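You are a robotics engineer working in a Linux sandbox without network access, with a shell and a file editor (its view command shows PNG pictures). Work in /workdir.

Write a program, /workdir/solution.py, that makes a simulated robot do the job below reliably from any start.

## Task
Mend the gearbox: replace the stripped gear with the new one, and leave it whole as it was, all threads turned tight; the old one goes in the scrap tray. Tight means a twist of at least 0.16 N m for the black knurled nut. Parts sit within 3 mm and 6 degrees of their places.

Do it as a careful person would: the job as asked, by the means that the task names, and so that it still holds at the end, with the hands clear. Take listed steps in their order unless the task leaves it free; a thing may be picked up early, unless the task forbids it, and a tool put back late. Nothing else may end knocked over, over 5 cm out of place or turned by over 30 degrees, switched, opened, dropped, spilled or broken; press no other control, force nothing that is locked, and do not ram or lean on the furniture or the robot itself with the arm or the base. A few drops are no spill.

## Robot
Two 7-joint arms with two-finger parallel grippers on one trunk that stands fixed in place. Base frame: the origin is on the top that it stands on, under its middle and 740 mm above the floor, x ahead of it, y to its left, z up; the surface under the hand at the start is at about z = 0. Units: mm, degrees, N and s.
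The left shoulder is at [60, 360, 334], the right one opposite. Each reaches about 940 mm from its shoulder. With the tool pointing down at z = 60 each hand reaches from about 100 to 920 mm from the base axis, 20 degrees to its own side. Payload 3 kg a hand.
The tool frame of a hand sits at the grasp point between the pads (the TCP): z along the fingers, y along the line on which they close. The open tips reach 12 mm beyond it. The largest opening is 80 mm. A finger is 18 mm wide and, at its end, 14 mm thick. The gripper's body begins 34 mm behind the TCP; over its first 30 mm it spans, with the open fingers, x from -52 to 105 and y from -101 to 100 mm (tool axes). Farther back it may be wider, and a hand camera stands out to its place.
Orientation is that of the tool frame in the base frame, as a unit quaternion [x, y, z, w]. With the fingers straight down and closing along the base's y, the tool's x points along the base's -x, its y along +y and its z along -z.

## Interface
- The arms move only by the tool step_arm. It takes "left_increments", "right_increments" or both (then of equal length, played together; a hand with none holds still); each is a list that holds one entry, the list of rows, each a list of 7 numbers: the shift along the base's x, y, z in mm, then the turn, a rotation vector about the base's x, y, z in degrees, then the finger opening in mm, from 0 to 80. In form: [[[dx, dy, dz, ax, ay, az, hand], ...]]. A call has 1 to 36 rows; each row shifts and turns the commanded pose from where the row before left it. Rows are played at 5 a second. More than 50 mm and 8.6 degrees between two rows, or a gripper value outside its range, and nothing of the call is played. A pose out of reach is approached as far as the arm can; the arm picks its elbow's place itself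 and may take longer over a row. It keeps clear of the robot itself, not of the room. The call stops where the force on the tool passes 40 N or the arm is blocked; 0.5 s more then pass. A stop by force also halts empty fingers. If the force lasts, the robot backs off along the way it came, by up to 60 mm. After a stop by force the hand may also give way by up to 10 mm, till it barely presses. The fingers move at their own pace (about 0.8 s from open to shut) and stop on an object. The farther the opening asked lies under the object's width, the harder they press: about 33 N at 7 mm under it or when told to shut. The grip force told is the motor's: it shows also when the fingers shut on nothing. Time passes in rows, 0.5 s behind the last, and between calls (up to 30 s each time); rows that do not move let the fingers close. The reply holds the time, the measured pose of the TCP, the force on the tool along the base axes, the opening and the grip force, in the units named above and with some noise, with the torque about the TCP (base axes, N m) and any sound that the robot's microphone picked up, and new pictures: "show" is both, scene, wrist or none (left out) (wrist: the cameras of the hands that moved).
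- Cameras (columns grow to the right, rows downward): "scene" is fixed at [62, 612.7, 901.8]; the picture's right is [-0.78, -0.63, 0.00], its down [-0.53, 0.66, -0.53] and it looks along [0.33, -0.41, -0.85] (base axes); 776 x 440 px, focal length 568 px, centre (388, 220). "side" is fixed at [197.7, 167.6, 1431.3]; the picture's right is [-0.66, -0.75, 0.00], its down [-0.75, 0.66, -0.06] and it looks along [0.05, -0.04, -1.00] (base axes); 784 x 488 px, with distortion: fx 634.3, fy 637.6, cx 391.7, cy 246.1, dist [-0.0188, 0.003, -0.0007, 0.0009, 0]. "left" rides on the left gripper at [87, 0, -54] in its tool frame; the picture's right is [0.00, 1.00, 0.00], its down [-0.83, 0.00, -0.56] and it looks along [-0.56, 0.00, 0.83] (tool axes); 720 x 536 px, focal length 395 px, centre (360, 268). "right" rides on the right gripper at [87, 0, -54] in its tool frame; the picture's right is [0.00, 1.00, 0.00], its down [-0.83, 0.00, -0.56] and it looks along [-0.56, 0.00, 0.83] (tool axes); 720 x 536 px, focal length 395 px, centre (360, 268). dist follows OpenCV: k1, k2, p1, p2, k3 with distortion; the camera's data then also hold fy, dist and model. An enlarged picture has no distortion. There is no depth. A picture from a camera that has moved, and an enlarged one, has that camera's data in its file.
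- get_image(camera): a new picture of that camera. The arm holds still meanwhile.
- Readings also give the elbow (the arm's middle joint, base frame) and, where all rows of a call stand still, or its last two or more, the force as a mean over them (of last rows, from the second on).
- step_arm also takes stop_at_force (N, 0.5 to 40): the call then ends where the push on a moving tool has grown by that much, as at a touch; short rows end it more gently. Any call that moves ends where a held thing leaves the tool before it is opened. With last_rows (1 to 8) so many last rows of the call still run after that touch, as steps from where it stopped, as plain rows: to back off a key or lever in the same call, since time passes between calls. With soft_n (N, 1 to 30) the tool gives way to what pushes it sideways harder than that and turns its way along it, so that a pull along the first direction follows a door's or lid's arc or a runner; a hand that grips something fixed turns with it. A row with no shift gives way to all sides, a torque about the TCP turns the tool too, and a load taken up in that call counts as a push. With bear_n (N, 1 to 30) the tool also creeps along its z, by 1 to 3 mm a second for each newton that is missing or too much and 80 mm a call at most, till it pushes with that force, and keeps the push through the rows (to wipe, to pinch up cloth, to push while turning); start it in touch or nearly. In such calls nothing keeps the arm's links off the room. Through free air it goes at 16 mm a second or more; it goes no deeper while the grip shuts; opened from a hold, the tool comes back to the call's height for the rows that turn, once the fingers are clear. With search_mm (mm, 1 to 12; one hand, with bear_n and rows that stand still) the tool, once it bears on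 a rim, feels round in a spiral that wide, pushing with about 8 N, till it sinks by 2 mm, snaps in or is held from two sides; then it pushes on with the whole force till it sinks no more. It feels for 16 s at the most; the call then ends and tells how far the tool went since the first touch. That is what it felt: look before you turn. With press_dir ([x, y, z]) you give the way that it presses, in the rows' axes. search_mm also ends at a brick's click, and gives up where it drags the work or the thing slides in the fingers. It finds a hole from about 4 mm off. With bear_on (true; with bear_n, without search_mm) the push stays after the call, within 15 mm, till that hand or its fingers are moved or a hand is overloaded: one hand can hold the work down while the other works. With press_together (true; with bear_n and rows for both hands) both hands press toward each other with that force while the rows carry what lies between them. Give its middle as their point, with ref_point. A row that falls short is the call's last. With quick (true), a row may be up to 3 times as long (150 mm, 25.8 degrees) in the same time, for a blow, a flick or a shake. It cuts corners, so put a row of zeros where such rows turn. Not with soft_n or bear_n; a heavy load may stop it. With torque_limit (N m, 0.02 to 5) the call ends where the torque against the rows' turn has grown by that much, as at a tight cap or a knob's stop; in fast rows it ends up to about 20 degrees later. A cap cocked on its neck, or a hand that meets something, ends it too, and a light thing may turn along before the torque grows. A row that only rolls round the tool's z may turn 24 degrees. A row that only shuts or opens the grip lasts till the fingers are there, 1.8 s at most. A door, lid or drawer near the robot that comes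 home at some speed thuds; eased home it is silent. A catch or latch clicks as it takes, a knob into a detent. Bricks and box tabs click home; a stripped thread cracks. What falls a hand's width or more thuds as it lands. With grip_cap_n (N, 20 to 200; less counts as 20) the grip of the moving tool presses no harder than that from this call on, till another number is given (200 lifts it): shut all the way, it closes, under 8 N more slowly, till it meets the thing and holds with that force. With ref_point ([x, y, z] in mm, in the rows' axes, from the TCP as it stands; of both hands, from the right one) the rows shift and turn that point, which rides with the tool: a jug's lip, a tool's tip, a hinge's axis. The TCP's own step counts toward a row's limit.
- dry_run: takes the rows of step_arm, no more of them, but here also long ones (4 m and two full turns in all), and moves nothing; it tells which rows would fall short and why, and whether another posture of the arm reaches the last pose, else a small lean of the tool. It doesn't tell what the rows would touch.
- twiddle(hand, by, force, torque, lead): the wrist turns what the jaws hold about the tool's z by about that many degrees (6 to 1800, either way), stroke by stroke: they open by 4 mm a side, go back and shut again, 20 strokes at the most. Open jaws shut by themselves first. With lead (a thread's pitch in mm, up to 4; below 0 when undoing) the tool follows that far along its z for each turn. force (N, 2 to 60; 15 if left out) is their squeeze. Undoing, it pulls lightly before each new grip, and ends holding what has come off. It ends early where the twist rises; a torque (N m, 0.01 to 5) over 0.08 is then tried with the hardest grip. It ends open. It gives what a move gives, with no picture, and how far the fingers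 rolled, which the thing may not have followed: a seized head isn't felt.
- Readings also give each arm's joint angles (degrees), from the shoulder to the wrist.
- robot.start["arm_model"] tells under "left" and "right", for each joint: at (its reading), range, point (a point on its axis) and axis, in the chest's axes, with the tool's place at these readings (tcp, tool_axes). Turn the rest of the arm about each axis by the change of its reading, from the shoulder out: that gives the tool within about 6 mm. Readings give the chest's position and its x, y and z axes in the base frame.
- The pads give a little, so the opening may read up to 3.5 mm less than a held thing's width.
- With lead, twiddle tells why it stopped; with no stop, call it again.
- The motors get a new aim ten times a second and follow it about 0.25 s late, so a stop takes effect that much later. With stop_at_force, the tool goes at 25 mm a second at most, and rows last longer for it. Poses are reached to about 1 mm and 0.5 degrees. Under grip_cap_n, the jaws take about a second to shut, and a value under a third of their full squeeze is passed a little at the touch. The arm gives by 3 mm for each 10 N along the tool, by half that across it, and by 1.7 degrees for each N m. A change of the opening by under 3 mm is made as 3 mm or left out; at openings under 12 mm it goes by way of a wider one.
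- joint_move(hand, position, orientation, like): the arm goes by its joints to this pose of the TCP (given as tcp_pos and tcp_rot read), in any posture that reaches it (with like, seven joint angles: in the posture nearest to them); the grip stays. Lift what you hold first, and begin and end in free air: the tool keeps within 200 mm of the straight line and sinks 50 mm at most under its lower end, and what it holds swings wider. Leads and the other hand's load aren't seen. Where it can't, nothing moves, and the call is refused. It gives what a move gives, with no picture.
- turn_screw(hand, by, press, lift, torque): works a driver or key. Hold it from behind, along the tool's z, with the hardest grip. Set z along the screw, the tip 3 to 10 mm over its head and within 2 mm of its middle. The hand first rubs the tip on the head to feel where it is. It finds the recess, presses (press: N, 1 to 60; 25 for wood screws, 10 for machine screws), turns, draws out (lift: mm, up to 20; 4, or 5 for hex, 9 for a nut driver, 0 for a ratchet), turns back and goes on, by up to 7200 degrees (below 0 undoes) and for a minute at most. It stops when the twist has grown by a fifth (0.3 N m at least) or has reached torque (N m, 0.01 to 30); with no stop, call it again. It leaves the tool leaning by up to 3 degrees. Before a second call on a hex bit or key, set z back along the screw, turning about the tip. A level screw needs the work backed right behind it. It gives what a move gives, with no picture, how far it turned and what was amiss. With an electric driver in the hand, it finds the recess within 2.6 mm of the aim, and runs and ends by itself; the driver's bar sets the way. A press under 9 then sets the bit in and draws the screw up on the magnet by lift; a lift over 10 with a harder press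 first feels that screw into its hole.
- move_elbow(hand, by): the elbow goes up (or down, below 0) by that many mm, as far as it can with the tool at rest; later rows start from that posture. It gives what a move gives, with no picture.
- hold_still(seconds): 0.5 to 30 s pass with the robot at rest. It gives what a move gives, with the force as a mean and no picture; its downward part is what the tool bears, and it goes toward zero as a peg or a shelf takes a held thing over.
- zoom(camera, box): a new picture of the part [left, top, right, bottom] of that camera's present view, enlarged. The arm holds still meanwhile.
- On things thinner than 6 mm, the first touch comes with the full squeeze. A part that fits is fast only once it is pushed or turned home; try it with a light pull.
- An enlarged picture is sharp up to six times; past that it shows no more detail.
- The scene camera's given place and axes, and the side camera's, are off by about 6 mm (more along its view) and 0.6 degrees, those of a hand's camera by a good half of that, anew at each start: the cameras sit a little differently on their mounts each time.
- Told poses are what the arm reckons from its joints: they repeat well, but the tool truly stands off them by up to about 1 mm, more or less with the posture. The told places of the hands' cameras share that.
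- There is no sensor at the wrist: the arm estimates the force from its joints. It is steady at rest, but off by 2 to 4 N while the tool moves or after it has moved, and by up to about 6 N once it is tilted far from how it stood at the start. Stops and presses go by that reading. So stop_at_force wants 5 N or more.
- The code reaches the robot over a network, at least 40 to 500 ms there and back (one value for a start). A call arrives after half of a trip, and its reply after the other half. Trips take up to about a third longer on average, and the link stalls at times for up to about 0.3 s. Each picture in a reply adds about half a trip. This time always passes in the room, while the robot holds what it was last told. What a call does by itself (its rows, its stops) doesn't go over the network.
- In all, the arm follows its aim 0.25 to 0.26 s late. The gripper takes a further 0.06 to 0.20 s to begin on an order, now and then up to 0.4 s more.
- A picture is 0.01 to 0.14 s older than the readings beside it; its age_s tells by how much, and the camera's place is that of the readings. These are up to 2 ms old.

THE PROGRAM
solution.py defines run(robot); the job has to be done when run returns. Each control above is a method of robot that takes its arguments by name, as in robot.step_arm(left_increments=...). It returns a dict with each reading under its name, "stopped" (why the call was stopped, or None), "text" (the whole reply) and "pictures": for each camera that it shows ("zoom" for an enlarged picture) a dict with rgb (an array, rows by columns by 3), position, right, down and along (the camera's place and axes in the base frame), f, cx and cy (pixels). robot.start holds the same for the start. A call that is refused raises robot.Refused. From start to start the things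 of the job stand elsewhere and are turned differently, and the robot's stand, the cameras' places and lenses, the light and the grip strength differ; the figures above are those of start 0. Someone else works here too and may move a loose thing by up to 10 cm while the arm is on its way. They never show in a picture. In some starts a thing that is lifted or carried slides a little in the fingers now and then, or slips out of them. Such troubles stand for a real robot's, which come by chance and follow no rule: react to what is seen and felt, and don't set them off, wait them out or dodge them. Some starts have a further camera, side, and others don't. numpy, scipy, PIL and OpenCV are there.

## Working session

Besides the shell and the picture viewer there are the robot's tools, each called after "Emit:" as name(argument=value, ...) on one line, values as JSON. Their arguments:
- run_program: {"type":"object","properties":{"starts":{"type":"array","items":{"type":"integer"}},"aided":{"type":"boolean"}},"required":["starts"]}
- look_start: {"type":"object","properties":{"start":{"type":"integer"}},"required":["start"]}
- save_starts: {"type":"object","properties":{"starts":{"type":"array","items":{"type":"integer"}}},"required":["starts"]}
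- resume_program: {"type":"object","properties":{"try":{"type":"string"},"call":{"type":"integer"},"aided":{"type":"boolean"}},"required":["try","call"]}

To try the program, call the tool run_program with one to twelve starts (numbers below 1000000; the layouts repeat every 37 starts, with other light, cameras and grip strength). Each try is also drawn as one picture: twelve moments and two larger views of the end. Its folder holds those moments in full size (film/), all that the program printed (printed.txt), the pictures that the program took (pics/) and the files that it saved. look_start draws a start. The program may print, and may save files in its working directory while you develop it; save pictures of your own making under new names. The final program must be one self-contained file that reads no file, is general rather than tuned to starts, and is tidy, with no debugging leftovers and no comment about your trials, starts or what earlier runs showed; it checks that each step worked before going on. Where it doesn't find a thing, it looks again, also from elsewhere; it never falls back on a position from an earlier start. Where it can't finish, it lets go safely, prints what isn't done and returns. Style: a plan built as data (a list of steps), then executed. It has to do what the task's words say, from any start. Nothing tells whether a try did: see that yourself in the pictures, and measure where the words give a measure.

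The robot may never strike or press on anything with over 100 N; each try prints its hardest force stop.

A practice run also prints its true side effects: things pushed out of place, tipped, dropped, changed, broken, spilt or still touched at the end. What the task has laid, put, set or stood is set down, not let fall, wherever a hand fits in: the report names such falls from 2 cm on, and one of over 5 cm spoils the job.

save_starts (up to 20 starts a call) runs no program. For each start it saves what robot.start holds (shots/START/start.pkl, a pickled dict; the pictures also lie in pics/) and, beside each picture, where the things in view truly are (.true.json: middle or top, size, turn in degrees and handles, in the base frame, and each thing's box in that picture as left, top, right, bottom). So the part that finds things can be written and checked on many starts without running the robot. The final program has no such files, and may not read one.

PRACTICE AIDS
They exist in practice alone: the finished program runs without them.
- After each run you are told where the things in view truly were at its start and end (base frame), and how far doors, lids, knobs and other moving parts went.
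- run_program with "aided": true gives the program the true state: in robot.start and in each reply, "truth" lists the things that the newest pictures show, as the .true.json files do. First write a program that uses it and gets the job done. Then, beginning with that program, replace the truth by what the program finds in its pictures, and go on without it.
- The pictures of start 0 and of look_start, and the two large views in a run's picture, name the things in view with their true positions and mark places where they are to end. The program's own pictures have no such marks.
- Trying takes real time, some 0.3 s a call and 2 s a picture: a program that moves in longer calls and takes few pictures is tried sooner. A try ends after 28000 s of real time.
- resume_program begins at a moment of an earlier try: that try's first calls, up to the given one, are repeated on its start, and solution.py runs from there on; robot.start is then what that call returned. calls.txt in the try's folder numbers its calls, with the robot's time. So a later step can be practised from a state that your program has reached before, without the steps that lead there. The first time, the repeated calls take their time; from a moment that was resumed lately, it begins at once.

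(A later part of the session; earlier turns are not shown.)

```bash
cd /workdir && sed -n 420,845p p2_job.py
```

```text
            if part is not COVER or not arm.reaches(hover, grasp.yaw, grasp.pitch):
                hover = grasp.tcp(near[:3])
            arm.opening = WIDEST
            try:
                self.go_over(raised(hover, LOOK_Z), grasp.yaw, grasp.pitch)
            except Trouble:
                self.failed_grasps.append(grasp)
                continue
            view = arm.look()
            _, rough = glimpse(view, part, raised(near, self.ground(near)), 14)
            score, pose = sight(view, part, rough)
            if score > GOOD_SCORE:
                self.loose[part] = pose
                final = self.choose_grasp(part, grasp)
                if final and (final.arm, final.pitch) == (arm, grasp.pitch):
                    return final
                continue
            tried.append(near)
            score, pose = sight(view, part, glimpse(view, part, near, 130, self.open_ground(part, view))[1])
            self.loose[part] = pose if score > GOOD_SCORE else self.scan(part, tried)
        raise Trouble(f"the {part.name} isn't where a hand gets at it")

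    def scan(self, part, tried):
        """The likeliest place of a lost part, as seen from high above."""
        arm, best = self.use(self.right), []
        for position, yaw in OVERVIEWS:
            arm.swing(position, yaw, 15.0)
            view = arm.look()
            span = BOARD_HALF[1] + 60, BOARD_HALF[0] + 40
            best.append(glimpse(view, part, raised(self.board, BOARD_TOP), span, self.open_ground(part, view, tried)))
            if best[-1][0] > 0.6:
                break
        return max(best, key=lambda result: result[0])[1]

    def close_on(self, part, pose, grasp):
        """Goes down round the part and grips it."""
        arm, hold, goal = grasp.arm, grasp.hold, grasp.tcp(pose[:3])
        above = raised(goal, pose[2] + part.shape.height + FINGER_TIP + 8)
        arm.opening = hold.span
        arm.move(raised(goal, min(arm.pose[2], TRAVEL_Z)), grasp.yaw)
        if arm.move(above, step=5.0, touch=11.0):
            raise Trouble(f"something is in the way to the {part.name}")
        if arm.move(goal, grasp.yaw, step=2.0, touch=8.0):
            if arm.pose[2] - goal[2] > (4.5 if hold is part.shape.hold else 8.0):
                raise Trouble(f"the fingers didn't get round the {part.name}")
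            arm.lift(0.8)
        arm.grip(0)
        self.load, self.held = part, relative(arm.pose, pose) * [1, 0, 1, 1]
        self.grasp = replace(grasp, hold=replace(hold, aside=0.0)) if hold.aside else grasp
        if abs(arm.width - hold.width) > 3:
            raise Trouble(f"the fingers missed the {part.name}")
        self.held_seen = self.see_load(arm.look()) if hold is part.shape.hold else None

    def see_load(self, view):
        return relative(self.arm.pose, sight(view, self.load, compose(self.arm.pose, self.held), True)[1])

    def draw_off(self, part):
        """Lifts the held part off its pin; tells whether it came."""
        arm, start = self.arm, self.arm.pose[:3]
        clear = part.pin_top + 4 - self.held[2]
        if arm.move(raised(start, clear), step=2.5, touch=9.0):
            arm.move(start, step=2.5, touch=12.0)
            return False
        del self.mounted[part]
        return True

    def take(self, part):
        """Ends with the part in a hand, at travelling height."""
        if self.load is part:
            return
        if part in self.mounted:
            self.look_at_gearbox()
            grasp = Grasp(self.worker, self.heading() + part.shape.hold_phase, 0.0, part.shape.hold)
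            self.close_on(part, seat_of(part, self.gearbox, self.mounted[part]), grasp)
            if not self.draw_off(part):
                self.release()
                raise Trouble(f"the {part.name} doesn't come off")
        else:
            grasp = self.find(part)
            self.failed_grasps.append(grasp)
            self.close_on(part, self.loose[part], grasp)
            self.failed_grasps.clear()
            del self.loose[part]
        self.arm.rise(TRAVEL_Z)

    def has_slipped(self):
        return self.arm.width < self.grasp.hold.width - 3

    def release(self):
        """Opens the hand a little."""
        arm, part = self.arm, self.load
        if self.has_slipped():
            raise Trouble(f"the {part.name} slipped out")
        self.load = None
        arm.grip(NUT_LOOSE if part.shape is NUT else arm.width + 8)

    def strain(self, part, spots, grasp):
        """How awkward it is to hold the part at these spots: without limit where it can't be done."""
        pose, room = (grasp.tcp(spots), grasp.yaw, grasp.pitch), self.clearance(part, spots, grasp)
        cost = 4 * np.maximum(25 - room, 0) + 8 * np.maximum(14 - room, 0) + grasp.arm.stretch(*pose)
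        return np.where(grasp.arm.reaches(*pose) & (room > 6), cost, np.inf)

    def best_spot(self, part, source, giver, twist, taker, kept_free):
        """The cost, place and yaw for leaving a part that sits in the hand of `giver` with that twist."""
        shape, yaws = part.shape, self.board[3] + np.arange(0, 360, 15.0)
        spots = placed(level_grid(BOARD_TOP * UP, (43, 15), 8.0).reshape(-1, 3), self.board)
        lying = [Block(self.tray[:3], self.tray[3], TRAY_HALF), Block(self.gearbox[:3], self.gearbox[3], PLATE_HALF)]
        lying += [Block(pose[:3], pose[3], other.shape.half) for other, pose in self.loose.items()] + kept_free
        taking = np.array([self.strain(part, spots, Grasp(taker, yaw, 0.0, shape.hold)) for yaw in yaws])
        best = np.inf, None, None
        for yaw in yaws:
            body = Block(spots, yaw if part is COVER else self.board[3], shape.half)
            gap = np.min([body.gap(block) for block in lying], axis=0)
            corners = turned([[x, y, 0] for x, y in product(*[(-half, half) for half in shape.half])], body.yaw)
            inset = -np.max([self.board_gap(spots + corner) for corner in corners], axis=0)
            proper = np.abs(self.seat_twist(part, np.r_[0, 0, 0, yaw + twist], yaws)) < 20
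            cost = self.strain(part, spots, replace(giver, yaw=yaw)) + taking[proper].min(axis=0)
            cost += 4 * np.maximum(35 - gap, 0) + 4 * np.maximum(25 - inset, 0) + 0.15 * apart(spots, self.gearbox)
            cost += 0.2 * np.abs(giver.arm.unwrapped(yaw, spots) - giver.yaw) + 0.2 * apart(spots, source)
            cost[(gap < 15) | (inset < 3)] = np.inf
            if cost.min() < best[0]:
                best = cost.min(), spots[np.argmin(cost)], yaw
        return best

    def free_spot(self, taker):
        """Where and with which yaw the hand can leave its load for `taker`, sparing the room that the cover needs."""
        arm, part, spared = self.arm, self.load, []
        if COVER in self.mounted:
            _, foot, yaw = self.best_spot(COVER, self.gearbox, Grasp(self.worker, self.heading(), 0.0, LID.hold),
                                          self.gearbox[3] - self.heading(), self.worker, self.failed_spots)
            spared = [] if foot is None else [Block(foot, yaw, COVER_HALF)]
        giver = replace(self.grasp, yaw=arm.pose[3])
        for kept_free in self.failed_spots + spared, self.failed_spots, []:
            _, foot, yaw = self.best_spot(part, arm.pose, giver, self.held[3], taker, kept_free)
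            if foot is not None:
                return foot, yaw
        raise Trouble(f"there is no room for the {part.name}")

    def set_down(self, foot, yaw):
        """Lowers the load till it stands there, lets go and draws back."""
        arm, part = self.arm, self.load
        goal = foot - turned(self.held[:3], yaw)
        self.failed_spots.append(Block(foot, yaw, part.shape.half))
        self.go_over(raised(goal, TRAVEL_Z), yaw, arm.pitch)
        if not arm.move(goal + 9 * UP, step=5.0, touch=11.0):
            arm.move(goal - 9 * UP, step=1.0, touch=7.0)
        if not -7.0 < arm.pose[2] - goal[2] < LONGEST_SLIDE:
            raise Trouble(f"the {part.name} found no firm stand")
        self.failed_spots.clear()
        arm.lift(1.2)
        pose = compose(arm.pose, self.held)
        self.loose[part] = np.r_[raised(pose, foot[2]), pose[3]]
        self.release()
        arm.rise(TRAVEL_Z)

    def take_upright(self, part, taker):
        """Ends with the part upright in that arm's hand, if need be by way of a free spot on the board."""
        for _ in range(3):
            self.take(part)
            proper = abs(self.seat_twist(part, self.held, 0.0)) < 20
            if self.arm is taker and self.grasp.hold is part.shape.hold and proper:
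                return
            self.set_down(*self.free_spot(taker))
        raise Trouble(f"the {part.name} can't be taken upright")

    # -- the steps

    def bring_within_reach(self, part):
        """Moves a part that the worker can't take upright where it lies."""
        grasp = self.choose_grasp(part) if self.load is None else None
        if grasp is None or grasp.arm is not self.worker or grasp.hold is not part.shape.hold:
            self.take(part)
            self.set_down(*self.free_spot(self.worker))

    def put_aside(self, part):
        if part not in self.loose:
            self.take(part)
            self.set_down(*self.free_spot(self.worker))

    def tray_spot(self, part, arm):
        """The best room, place and yaw with which that arm can set the part into the tray."""
        options = [(-np.inf, None, None)]
        for yaw in self.tray[3] + np.arange(0, 360, 7.5):
            spots = placed(level_grid(TRAY_FLOOR * UP, (5, 5), 4.0).reshape(-1, 3), self.tray)
            room = np.minimum(self.clearance(part, spots, Grasp(arm, yaw, 0.0, part.shape.hold)), 9.0)
            room = np.where(arm.reaches(spots, yaw), room - apart(spots, self.tray) / 10, -np.inf)
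            room -= abs(arm.unwrapped(yaw, self.tray) - arm.easiest_yaw(self.tray)) / 100
            options.append((room.max(), spots[np.argmax(room)], yaw))
        return max(options, key=lambda option: option[0])

    def discard(self, part):
        """Sets the part down in the tray, with the other arm if the worker has no room there."""
        arm = self.worker if self.tray_spot(part, self.worker)[0] > 1 else self.other(self.worker)
        self.take_upright(part, arm)
        for _ in range(4):
            room, foot, yaw = self.tray_spot(part, arm)
            if room < -3:
                raise Trouble("the hand has no room at the tray")
            self.go_over(raised(foot, TRAVEL_Z), yaw)
            pose = self.sight_tray(arm.look(), self.tray, 130)
            if pose is None:
                arm.lift(130)
                pose = self.sight_tray(arm.look(), self.tray, 200)
            if pose is None:
                break
            moved, self.tray = apart(pose, self.tray), pose
            if moved < 20:
                self.set_down(*self.tray_spot(part, arm)[1:])
                return
        raise Trouble("the tray isn't in sight")

    def fit(self, part):
        """Lowers the part over its pin till it sits, feeling for the pin and for the gaps between the teeth."""
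        rise = THREAD_LENGTH if part.shape is NUT else 0.0
        if self.mounted.get(part, np.inf) <= rise:
            return
        self.take_upright(part, self.worker)
        arm, seen = self.worker, self.see_load(self.look_at_gearbox())
        if apart(seen, self.held_seen) > SLIDE:
            self.set_down(*self.free_spot(arm))
            raise Trouble(f"the {part.name} slid in the fingers")
        seat = seat_of(part, self.gearbox, rise)
        yaw = self.heading() + wrap(seat[3] - self.held[3] - self.heading(), part.shape.period)
        goal = seat[:3] - turned(self.held[:3], yaw)
        above = goal + (part.pin_top + 2.5 - seat[2]) * UP
        shifts = [turned([radius, 0, 0], yaw + angle) for radius, angles in FEELING for angle in angles]
        twists = [0.0, 4.0, -4.0, 8.0, 2.0, -2.0]
        arm.move(raised(goal, arm.pose[2]), yaw)
        if arm.move(above + 6 * UP, step=5.0, touch=11.0):
            raise Trouble(f"something is in the way of the {part.name}")
        arm.move(above + 3 * UP, yaw)
        while True:
            arm.lift(goal[2] - 4 - arm.pose[2], step=1.5, touch=9.0)
            short = arm.pose[2] - goal[2]
            if short < part.shape.play:
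                break
            on_teeth = part.shape in GEARS and short < (ON_TEETH + part.pin_top - seat[2]) / 2
            (twists if on_teeth else shifts).pop(0)
            if not (shifts and twists):
                raise Trouble(f"the {part.name} doesn't go on")
            if on_teeth:
                arm.lift(2.5)
                arm.move(arm.pose[:3], yaw + twists[0])
            else:
                arm.lift(4.5, step=3.0)
                arm.move(raised(goal + shifts[0], arm.pose[2]), yaw + twists[0])
        arm.lift(0.6)
        self.mounted[part] = rise
        self.release()
        arm.rise(TRAVEL_Z)
        if part is COVER:
            self.check_height(part)

    def grip_nut(self, nut, way):
        """Grips a nut on its stud for a half turn that way, the fingers clear of the hub at both ends."""
        self.look_at_gearbox()
        pose = seat_of(nut, self.gearbox, np.clip(self.mounted[nut], 0, THREAD_LENGTH))
        yaws = pose[3] + NUT.hold_phase + np.arange(-720, 720, NUT.period)
        yaw = min(yaws[np.abs(wrap(yaws - pose[3], 180)) < 46],
                  key=lambda start: abs(start + 90 * way - self.worker.easiest_yaw(pose)))
        self.close_on(nut, pose, Grasp(self.worker, yaw, 0.0, NUT.hold))
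        return yaw

    def turn_nut(self, nut, by):
        """Turns the held nut, following its thread."""
        self.arm.play(self.arm.rows(by / 360 * THREAD_PITCH * UP, by, turn_step=22.5))
        self.mounted[nut] += by / 360 * THREAD_PITCH

    def regrip_nut(self, nut, start):
        """After a half turn from `start`: lets go, swings the fingers back above the hub and grips again."""
        arm = self.arm
        z = nut.seat_z + np.clip(self.mounted[nut], 0, THREAD_LENGTH) + NUT.hold.height
        axis = raised((start + arm.pose) / 2, z)
        arm.opening = NUT_LOOSE
        rows = arm.rows() + arm.rows((HUB_TOP + FINGER_TIP + 3 - arm.pose[2]) * UP)
        arm.opening = NUT.hold.opening - 2
        arm.play(rows + arm.rows() + arm.rows(turn=start[3] - arm.pose[3], turn_step=23.0))
        arm.move(axis, start[3], step=5.0)
        arm.grip(0, NUT_SQUEEZE)
        if abs(arm.width - NUT.hold.width) > 3:
            raise Trouble(f"the fingers missed the {nut.name}")

    def unscrew(self, nut):
        """Turns the nut till it is free and lifts it off."""
        if nut not in self.mounted:
            return
        yaw = self.grip_nut(nut, 1)
        while self.mounted[nut] < 2 * THREAD_LENGTH:
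            start = np.r_[self.arm.pose[:3], yaw]
            self.turn_nut(nut, 180.0)
            if self.mounted[nut] > THREAD_LENGTH + 0.6 and self.draw_off(nut):
                self.arm.rise(TRAVEL_Z)
                return
            self.regrip_nut(nut, start)
        raise Trouble(f"the {nut.name} doesn't come off")

    def twist_till_slipping(self, nut):
        """Up to half a turn by half lobes. Tells whether the nut stood still three times while the fingers went on."""
        phases = [self.see_load(self.arm.look())[3]]
        for _ in range(12):
            self.turn_nut(nut, -NUT.period / 2)
            phases.append(self.see_load(self.arm.look())[3])
            if len(phases) > 3 and np.all(np.abs(wrap(np.diff(phases[-4:]), NUT.period)) > NUT.period / 4):
                return True
        return False

    def tighten(self, nut):
        """Runs the nut down and twists it on till the fingers slip round it."""
        self.fit(nut)
        yaw = self.grip_nut(nut, -1)
        for _ in range(int(2 * THREAD_LENGTH / THREAD_PITCH) + 8):
            start = np.r_[self.arm.pose[:3], yaw]
            if self.mounted[nut] > THREAD_PITCH / 2:
                self.turn_nut(nut, -180.0)
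            elif self.twist_till_slipping(nut):
                self.release()
                self.check_height(nut)
                return
            self.regrip_nut(nut, start)
        raise Trouble(f"the {nut.name} doesn't get tight")

    def check_height(self, part):
        """Feels with shut fingers whether the part's top is as low as it should be."""
        arm = self.arm
        top = seat_of(part, self.gearbox)[:3] + (part.shape.height + FINGER_TIP) * UP
        arm.rise(top[2] + 16)
        arm.move(top + 16 * UP)
        arm.grip(0)
        if not arm.move(top + 7 * UP, step=1.5, touch=8.0):
            arm.move(top - 6 * UP, step=0.7, touch=8.0)
        high = arm.pose[2] - top[2]
        arm.rise(TRAVEL_Z)
        if not -3.0 < high < 2.0:
            self.mounted[part] = max(high, 0.1) if part is COVER else 0.0
            raise Trouble(f"the {part.name} doesn't sit right")

    def inspect(self):
        """Checks from above that the gearbox stands there and that the stripped gear lies in the tray."""
        self.look_at_gearbox()
        arm = self.use(self.right)
        for position, yaw in OVERVIEWS:
            arm.swing(position, yaw, 15.0)
            view = arm.look()
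            tray = self.sight_tray(view, self.tray, 130)
            if tray is not None and glimpse(view, OLD_GEAR, raised(tray, TRAY_FLOOR), 34)[0] > 0.5:
                return
        raise Trouble("the stripped gear doesn't show in the tray")

    # -- when a step fails

    def locate(self, part):
        """Looks for a part that the hand has lost: on its pin if the hand was there, else all over the board."""
        at_pin = apart(self.arm.pose, seat_of(part, self.gearbox)) < 12
        rise = self.mounted.pop(part, THREAD_LENGTH if part.shape is NUT else 0.0)
        self.loose[part] = np.r_[raised(self.arm.pose, BOARD_TOP), 0.0]
        if at_pin:
            view, seat = self.look_at_gearbox(), seat_of(part, self.gearbox, rise)
            score, pose = sight(view, part, seat, True)
            if score > GOOD_SCORE:
                del self.loose[part]
                self.mounted[part] = ON_TEETH if part.shape in GEARS and apart(pose, seat) > 4 else rise
                return
        self.loose[part] = self.scan(part, [])

    def recover(self):
        """Lets go of what isn't carried, brings the hand clear and looks for what it has lost."""
        arm, part = self.arm, self.load
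        lost = part and self.has_slipped()
        if lost or part in self.mounted or part in self.loose:
            self.load = None
        if self.load is None and arm.opening < arm.width - 1:
            arm.grip(arm.width + 4)
        arm.rise(TRAVEL_Z)
        if lost:
            self.locate(part)

    def attempt(self, action, *parts):
        for left in reversed(range(TRIES)):
            try:
                return getattr(self, action)(*parts)
            except Trouble:
                if not left:
                    raise
                with suppress(Trouble):
                    self.recover()

    def withdraw(self):
        """Sets down what is still held and takes both hands away."""
        self.recover()
        if self.load:
            self.set_down(*self.free_spot(self.arm))
        self.arm.rest()


PLAN = [
    ("survey",),
    ("bring_within_reach", NEW_GEAR),
    ("unscrew", OUTPUT_NUT), ("put_aside", OUTPUT_NUT),
    ("unscrew", MOTOR_NUT), ("put_aside", MOTOR_NUT),
    ("put_aside", COVER), ("put_aside", YELLOW_GEAR), ("put_aside", GREEN_GEAR),
    ("discard", OLD_GEAR),
    ("fit", NEW_GEAR), ("fit", GREEN_GEAR), ("fit", YELLOW_GEAR), ("fit", COVER),
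    ("fit", MOTOR_NUT), ("tighten", MOTOR_NUT),
    ("fit", OUTPUT_NUT), ("tighten", OUTPUT_NUT),
    ("inspect",),
]


def describe(step):
    return " ".join([step[0].replace("_", " ")] + [f"the {part.name}" for part in step[1:]])


def run(robot):
    job = Job(robot)
    for number, step in enumerate(PLAN):
        try:
            job.attempt(*step)
        except Exception as trouble:
            print(f"Stopped: {trouble}. Not done: {'; '.join(map(describe, PLAN[number:]))}.")
            break
    else:
        print("The gearbox is mended and the stripped gear is in the tray.")
    try:
        job.withdraw()
    except Exception as trouble:
        print(f"The hands aren't clear: {trouble}.")
```

```bash
cd /workdir && awk '$1>=388' runs/037_start127/trace.txt | cut -c1-170 | sed -n 1,135p
```

```text
 388  775.5   . l step [ 0.  0. 54.  0.] p [310.2, -79.8, 182.8] F [0.7, -0.7, -1.5] Mz -0.07 op 22.9   
 388  775.5  take cover
 388  775.5   find cover
 389  776.7    . l step [ 0.   0.  32.2  0. ] p [310.1, -80.2, 215.3] F [1.0, 0.3, -3.6] Mz -0.18 op 22.9   
 390  780.6    . l join  p [379.9, 600.1, 450.2] F [-0.4, -1.3, -0.6] Mz -0.05 op 22.9 [-36 -29  -1 130   0  79 -36]  
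 391  785.7    . r join  p [364.7, 168.9, 215.2] F [-0.1, 1.9, 1.1] Mz -0.04 op 23.7 [  30   31   37   97  -21   74 -180]  
 392  786.9    . r step [ -9.4 -33.1   0.    0. ] p [355.6, 136.1, 215.2] F [-0.1, 2.7, 0.1] Mz -0.14 op 79.6   
 393  788.0    . r step [ -0.1  -0.7 -50.2  -0.1] p [355.2, 134.8, 164.3] F [-1.0, -0.1, 0.5] Mz -0.09 op 79.6   
 394  788.0    glimpse cover [370.7 188.3  12. ] 14 -> (0.30, [370.7 190.3  12.  254. ])
 394  788.0    sight cover [370.7 190.3  12.  254. ] -> (0.29, [370.1 190.   12.  254.4])
 394  788.0    glimpse cover [370.7 188.3  12.  254. ] 130 -> (0.30, [370.7 190.3  12.  254. ])
 394  788.0    sight cover [370.7 190.3  12.  254. ] -> (0.29, [370.1 190.   12.  254.4])
 394  788.0    scan cover ([370.7 188.3  12.  254. ])
 395  790.2     . r step [ 0.   0.  50.4  0. ] p [355.9, 134.8, 215.0] F [-1.7, 0.6, 1.4] Mz -0.02 op 79.6   
 396  791.4     . r step [ 9.4 33.1  0.   0. ] p [364.9, 167.5, 215.5] F [0.1, -0.2, -0.4] Mz -0.1 op 79.6   
 397  797.7     . r join  p [330.0, 50.0, 519.8] F [-0.9, 1.9, 0.0] Mz 0.04 op 79.6 [ 68  -6 -15  96  10  98  53]  
 398  797.7     glimpse cover [310.  38.  12.] (200.00, 410.00) -> (0.34, [380. 218.  12.  74.])
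 399  800.7     . r join  p [350.3, -120.5, 469.7] F [-0.4, 0.7, 0.7] Mz -0.1 op 79.6 [ 44 -23  -6 120   2  97  19]  
 400  800.7     glimpse cover [310.  38.  12.] (200.00, 410.00) -> (0.36, [378. 218.  12.  74.])
 401  804.1     . r join  p [360.1, 160.5, 469.6] F [-0.3, -0.7, 1.9] Mz -0.12 op 79.6 [ 52  17   6  74   7 101  39]  
 402  804.1     glimpse cover [310.  38.  12.] (200.00, 410.00) -> (0.37, [380. 218.  12.  74.])
 402  804.1    scan  -> [380. 218.  12.  74.]
 402  804.1    choose_grasp cover None
 402  804.1    choose_grasp  -> <left y74 p0 h12.8/0>
 403  808.3    . r join  p [340.8, -349.1, 700.4] F [0.5, -0.1, 2.6] Mz -0.06 op 79.6 [  2 -32   0  92   0 120   2]  
 404  812.0    . l join  p [371.4, 189.2, 214.8] F [2.6, 0.8, -0.2] Mz -0.14 op 22.9 [  5 -25  26 162  16  42  91]  
 405  813.2    . l step [  0.3  -0.  -49.8   0.3] p [371.8, 188.9, 165.0] F [0.3, -0.6, -0.8] Mz -0.14 op 80.0   
 406  813.2    glimpse cover [380. 218.  12.] 14 -> (0.40, [378. 218.  12.  74.])
 406  813.2    sight cover [378. 218.  12.  74.] -> (0.37, [378.5 217.   12.   73.8])
 406  813.2    choose_grasp cover <left y74 p0 h12.8/0>
 406  813.2    choose_grasp  -> <left y74 p0 h12.8/0>
 406  813.2   find  -> <left y74 p0 h12.8/0>
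 406  813.2   close_on cover [378.5 217.   12.   73.8] <left y74 p0 h12.8/0>
 407  814.7    . l step [ 6.6 27.4  0.  -0.5] p [378.9, 216.2, 165.3] F [0.5, -0.9, -2.0] Mz -0.09 op 61.9   
 408  820.6    . l step [  -0.4    0.8 -125.3    0. ] 11.0 p [379.1, 216.1, 40.5] F [0.5, -0.8, -0.1] Mz 0.04 op 61.9   
 409  823.1    . l step [ -0.6   0.9 -15.7   0.1] 8.0 p [378.2, 217.0, 24.7] F [1.0, -0.8, 0.1] Mz -0.08 op 61.9   
 410  825.0    . l step [0. 0. 0. 0.] p [378.3, 216.8, 24.9] F [0.8, 0.0, -0.5] Mz -0.08 op 45.4   
 411  825.0    sight cover [378.4 217.9  11.9  73.8] True -> (0.48, [377.6 217.   11.9  74.1])
 412  827.2   . l step [  0.    0.  160.2   0. ] p [378.1, 217.5, 184.9] F [2.0, -0.6, -3.8] Mz -0.03 op 45.4   
 412  827.2  set_down [278.5 149.   12. ] 49.79
 413  829.1   . l step [-99.7 -68.7   0.1 -23.9] p [278.1, 148.9, 185.0] F [1.2, 0.4, -2.9] Mz -0.05 op 45.4   
 414  836.1   . l step [   0.3   -0.1 -151.1    0. ] 11.0 p [279.0, 149.0, 32.9] F [1.2, -0.1, 1.0] Mz -0.06 op 45.4   
 415  839.0   . l step [ -0.6  -0.2 -17.    0. ] 7.0 p [277.9, 148.9, 25.2] F [1.9, 1.3, 1.4] Mz -0.07 op 45.4  ose now lies on the row's line, as far along as the tool g
 416  840.0   . l step [0.  0.  1.2 0. ] p [278.3, 149.0, 26.6] F [0.6, -0.3, -1.4] Mz -0.05 op 45.4   
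 416  840.0   release 
 417  841.2    . l step [0. 0. 0. 0.] p [278.4, 149.0, 26.6] F [0.7, -0.2, -0.6] Mz -0.06 op 53.4   
 418  843.1   . l step [  0.    0.  158.4   0. ] p [278.1, 148.6, 185.2] F [1.4, -0.4, -2.6] Mz -0.19 op 53.4   
 418  843.1  fit cover
 418  843.1   take_upright cover left
 418  843.1    take cover
 418  843.1     find cover
 418  843.1      choose_grasp cover
 418  843.1      choose_grasp  -> <right y50 p28 h12.8/0>
 419  844.2      . l step [ 0.   0.  29.8  0. ] p [278.4, 148.8, 215.1] F [0.9, -0.3, -1.2] Mz -0.1 op 53.4   
 420  847.9      . l join  p [380.2, 600.5, 450.1] F [0.2, -1.7, -0.7] Mz -0.12 op 53.4 [-36 -29  -1 130   0  79 -36]  
 421  851.1      . r join  p [306.3, 182.2, 214.9] F [0.7, 0.2, 2.3] Mz -0.14 op 79.6 [ 63  23   1 102   4  69  13]  
 422  853.0      . r step [-28.7 -33.7   0.    0. ] p [276.4, 147.9, 214.8] F [-0.7, 0.7, 0.4] Mz 0.08 op 79.6   
 423  854.2      . r step [  0.8  -0.2 -49.8  -0.2] p [277.6, 147.8, 165.1] F [-1.2, 0.0, -0.5] Mz -0.12 op 79.6   
 424  854.2      glimpse cover [278.5 149.2  12. ] 14 -> (0.41, [278.5 149.2  12.   50. ])
 424  854.2      sight cover [278.5 149.2  12.   50. ] -> (0.39, [277.8 148.7  12.   50.2])
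 424  854.2      choose_grasp cover <right y50 p28 h12.8/0>
 424  854.2      choose_grasp  -> <right y50 p28 h12.8/0>
 424  854.2     find  -> <right y50 p28 h12.8/0>
 424  854.2     close_on cover [277.8 148.7  12.   50.2] <right y50 p28 h12.8/0>
 425  855.7      . r step [ 0.2 -0.2  0.   0.2] p [277.6, 147.4, 164.5] F [-0.8, 1.7, 0.0] Mz 0.02 op 55.6   
 426  861.5      . r step [   0.2    1.3 -124.5    0. ] 11.0 p [278.3, 150.1, 39.6] F [-2.2, 0.2, -0.2] Mz -0.07 op 55.6   
 427  863.6      . r step [ -0.5  -1.4 -12.    0.4] 8.0 p [277.2, 148.6, 28.1] F [-0.9, 1.7, -1.2] Mz -0.08 op 55.6   
 428  865.0      . r step [0. 0. 0. 0.] p [277.2, 148.7, 28.2] F [-2.3, 1.4, -1.1] Mz -0.07 op 45.4   
 429  867.0     . r step [  0.    0.  156.8   0. ] p [277.0, 148.2, 184.6] F [-0.3, -1.0, -1.1] Mz -0.19 op 45.4   
 429  867.0    free_spot left
 429  867.0    free_spot  -> ([337.8 181.3  12. ], 43.50)
 429  867.0    set_down [337.8 181.3  12. ] 43.50
 430  868.6     . r step [60.5 32.9  0.4 -6.9] p [338.3, 181.1, 184.5] F [-1.2, 0.6, 1.1] Mz -0.04 op 45.4   
 431  875.4     . r step [  -0.8   -0.  -147.3    0. ] 11.0 p [337.5, 181.7, 37.6] F [0.8, -0.1, -1.1] Mz -0.15 op 45.4   
 432  878.7     . r step [ -0.   -0.6 -18.4   0. ] 7.0 p [337.9, 181.9, 28.2] F [-0.1, -0.3, -0.8] Mz -0.08 op 45.4  ose now lies on the row's line, as far along as the t
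 433  879.7     . r step [0.  0.  1.2 0. ] p [337.5, 182.0, 28.8] F [-0.2, 1.4, -3.5] Mz -0.04 op 45.4   
 433  879.7     release 
 434  880.9      . r step [0. 0. 0. 0.] p [337.6, 182.0, 28.9] F [-0.3, 1.2, -2.9] Mz -0.04 op 53.4   
 435  882.8     . r step [  0.    0.  156.1   0. ] p [337.9, 181.0, 185.2] F [-1.1, 1.2, 0.3] Mz 0.01 op 53.4   
 435  882.8    take cover
 435  882.8     find cover
 435  882.8      choose_grasp cover
 435  882.8      choose_grasp  -> <left y43 p0 h12.8/0>
 436  883.8      . r step [ 0.   0.  29.8  0. ] p [338.0, 181.3, 215.7] F [-2.2, 1.8, 2.7] Mz -0.05 op 53.4   
 437  885.0      . r step [32.2 30.3  0.   0. ] p [369.5, 212.1, 215.5] F [1.6, 0.3, 0.9] Mz -0.12 op 53.4   
 438  887.6      . r join  p [339.4, -350.1, 699.6] F [-0.4, 1.2, 1.3] Mz -0.08 op 53.4 [  2 -33   0  93   0 120   2]  
 439  890.9      . l join  p [316.1, 161.6, 215.0] F [1.1, 0.0, -0.7] Mz -0.04 op 53.4 [ 22 -31  18 167  14  43  71]  
 440  892.1      . l step [ -0.2   0.2 -50.    0. ] p [315.8, 162.2, 165.2] F [0.9, -0.6, -0.8] Mz -0.07 op 80.0   
 441  892.1      glimpse cover [337.8 182.3  12. ] 14 -> (0.42, [337.8 184.3  12.   44. ])
 441  892.1      sight cover [337.8 184.3  12.   44. ] -> (0.39, [337.2 183.2  12.   43.2])
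 441  892.1      choose_grasp cover <left y43 p0 h12.8/0>
 441  892.1      choose_grasp  -> <left y43 p0 h12.8/0>
 441  892.1     find  -> <left y43 p0 h12.8/0>
 441  892.1     close_on cover [337.2 183.2  12.   43.2] <left y43 p0 h12.8/0>
 442  893.5      . l step [21.1 20.5  0.   0.2] p [336.6, 182.3, 165.1] F [-0.7, -0.9, -1.1] Mz -0.07 op 61.9   
 443  899.5      . l step [   0.6    0.9 -125.1    0. ] 11.0 p [336.6, 182.7, 40.3] F [1.6, -0.4, -0.1] Mz 0.04 op 61.9   
 444  901.9      . l step [  0.6   0.5 -15.5   0.2] 8.0 p [337.6, 182.8, 25.6] F [1.0, 0.0, -0.5] Mz 0.0 op 61.9   
 445  903.7      . l step [0. 0. 0. 0.] p [337.8, 183.5, 24.8] F [0.8, -0.4, -0.4] Mz -0.06 op 45.4   
 446  903.7      sight cover [337.7 183.7  12.   43.2] True -> (0.43, [337.3 184.1  12.   43.2])
 447  906.0     . l step [  0.    0.  160.2   0. ] p [337.3, 183.1, 185.3] F [0.4, -0.6, -2.1] Mz -0.05 op 45.4   
 447  906.0   look_at_gearbox 
 448  910.1    . l step [ -31.9 -173.4   29.7 -130.2] p [305.3, 10.0, 213.9] F [1.1, 1.2, -1.5] Mz 0.02 op 45.4   
 449  910.1    sight_gearbox [308.  -35.2   0.  273.2] 8 3 -> [308.  -35.    0.  273.2]
 449  910.1   look_at_gearbox  -> ..
 449  910.1   sight cover [304.5  10.5 201.  -86.8] True -> (0.36, [305.1   9.9 201.   93.2])
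 450  911.6   . l step [  3.6 -45.5   0.   -0. ] p [309.0, -35.6, 213.8] F [0.8, 0.5, -1.7] Mz -0.02 op 45.4   
 451  914.8   . l step [ -0.9  -0.  -58.5   0. ] 11.0 p [307.7, -35.7, 155.2] F [0.8, 0.1, -0.2] Mz 0.05 op 45.4   
 452  915.7   . l step [ 0.4  0.1 -2.9  0.4] p [307.6, -35.7, 152.5] F [1.3, 0.2, 0.0] Mz 0.02 op 45.4   
 453  918.1   . l step [  0.    0.  -27.7   0. ] 9.0 p [308.2, -36.0, 145.9] F [0.5, -0.2, 0.0] Mz 0.06 op 45.4  ose now lies on the row's line, as far along as the tool 
 454  919.3   . l step [0.  0.  4.5 0. ] p [307.9, -35.4, 150.4] F [0.8, -0.4, -3.2] Mz 0.02 op 45.4   
 455  920.2   . l step [ 0.1  0.9  0.  -0.1] p [308.0, -34.4, 150.2] F [1.2, -0.5, -2.2] Mz 0.01 op 45.4   
 456  922.1   . l step [  0.    0.  -25.4   0. ] 9.0 p [308.4, -35.2, 145.9] F [0.7, -0.7, -0.1] Mz 0.11 op 45.4  ose now lies on the row's line, as far along as the tool
 457  923.3   . l step [0.  0.  4.5 0. ] p [308.2, -34.3, 150.5] F [0.8, -0.1, -2.8] Mz -0.01 op 45.4   
 458  924.2   . l step [-0.1 -2.4  0.  -0.2] p [308.2, -36.8, 150.3] F [0.8, 0.6, -2.1] Mz -0.05 op 45.4   
 459  925.9   . l step [  0.    0.  -25.5   0. ] 9.0 p [308.5, -37.4, 145.8] F [0.4, -0.2, -0.2] Mz -0.04 op 45.4  ose now lies on the row's line, as far along as the too
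 460  927.1   . l step [0.  0.  4.5 0. ] p [308.2, -37.2, 150.1] F [0.7, 0.0, -2.8] Mz -0.03 op 45.4   
 461  928.1   . l step [ 0.8  2.2  0.  -0.1] p [309.3, -35.1, 149.7] F [0.5, -0.2, -2.0] Mz 0.02 op 45.4   
 462  930.0   . l step [  0.    0.  -24.9   0. ] 9.0 p [309.0, -35.0, 145.7] F [0.8, -0.4, 0.5] Mz 0.05 op 45.4  ose now lies on the row's line, as far along as the tool 
 463  931.2   . l step [0.  0.  4.5 0. ] p [308.9, -34.8, 150.7] F [0.6, -0.2, -2.3] Mz -0.04 op 45.4   
 464  932.1   . l step [-1.7 -1.4  0.   0.1] p [307.4, -36.5, 150.1] F [1.2, 0.1, -1.5] Mz -0.02 op 45.4   
 465  934.1   . l step [  0.    0.  -25.3   0. ] 9.0 p [307.9, -36.2, 145.7] F [0.4, 0.1, -0.7] Mz -0.01 op 45.4  ose now lies on the row's line, as far along as the tool
 466  935.3   . l step [0.  0.  4.5 0. ] p [307.2, -36.1, 150.1] F [0.9, 1.0, -3.0] Mz -0.11 op 45.4   
 467  936.2   . l step [ 1.9 -0.   0.   0.1] p [309.4, -35.8, 149.8] F [-0.3, 1.0, -2.0] Mz -0.1 op 45.4   
 468  938.2   . l step [  0.   0. -25.   0.] 9.0 p [309.5, -36.4, 145.5] F [1.8, 0.9, 0.7] Mz -0.08 op 45.4  ose now lies on the row's line, as far along as the tool got 
 469  939.3   . l step [0.  0.  4.5 0. ] p [309.3, -36.1, 150.2] F [1.3, -0.4, -1.9] Mz -0.19 op 45.4   
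 470  940.3   . l step [-2.2  1.   0.   0.2] p [306.8, -35.3, 150.1] F [2.2, -1.0, -1.7] Mz -0.17 op 45.4   
 471  942.2   . l step [  0.    0.  -25.3   0. ] 9.0 p [307.1, -35.6, 145.8] F [1.9, -1.4, -0.7] Mz -0.16 op 45.4  ose now lies on the row's line, as far along as the too
 472  943.4   . l step [0.  0.  4.5 0. ] p [306.9, -34.5, 149.8] F [1.5, -1.0, -3.3] Mz -0.2 op 45.4   
 473  944.3   . l step [ 1.3 -3.2  0.  -0.2] p [307.8, -38.2, 150.5] F [1.7, 0.7, -2.1] Mz -0.19 op 45.4   
 474  946.5   . l step [  0.    0.  -25.7   0. ] 9.0 p [308.6, -38.4, 145.6] F [1.6, 0.4, -0.1] Mz 0.0 op 45.4  ose now lies on the row's line, as far along as the tool g
 475  947.6   . l step [0.  0.  4.5 0. ] p [308.4, -38.4, 149.6] F [1.0, -0.6, -3.7] Mz -0.05 op 45.4   
 476  948.6   . l step [ 1.   1.1  0.  -0.1] p [309.4, -37.2, 150.4] F [0.1, -1.3, -4.0] Mz -0.05 op 45.4   
 477  950.6   . l step [  0.    0.  -25.6   0. ] 9.0 p [309.5, -37.7, 145.8] F [0.2, -0.5, -0.1] Mz 0.06 op 45.4  ose now lies on the row's line, as far along as the tool
 478  951.8   . l step [0.  0.  4.5 0. ] p [309.3, -37.4, 150.2] F [0.7, -0.4, -2.8] Mz 0.01 op 45.4   
 479  952.8   . l step [ 0.8  1.2  0.  -0.2] p [310.4, -36.4, 149.8] F [0.1, -0.8, -2.6] Mz 0.01 op 45.4   
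```

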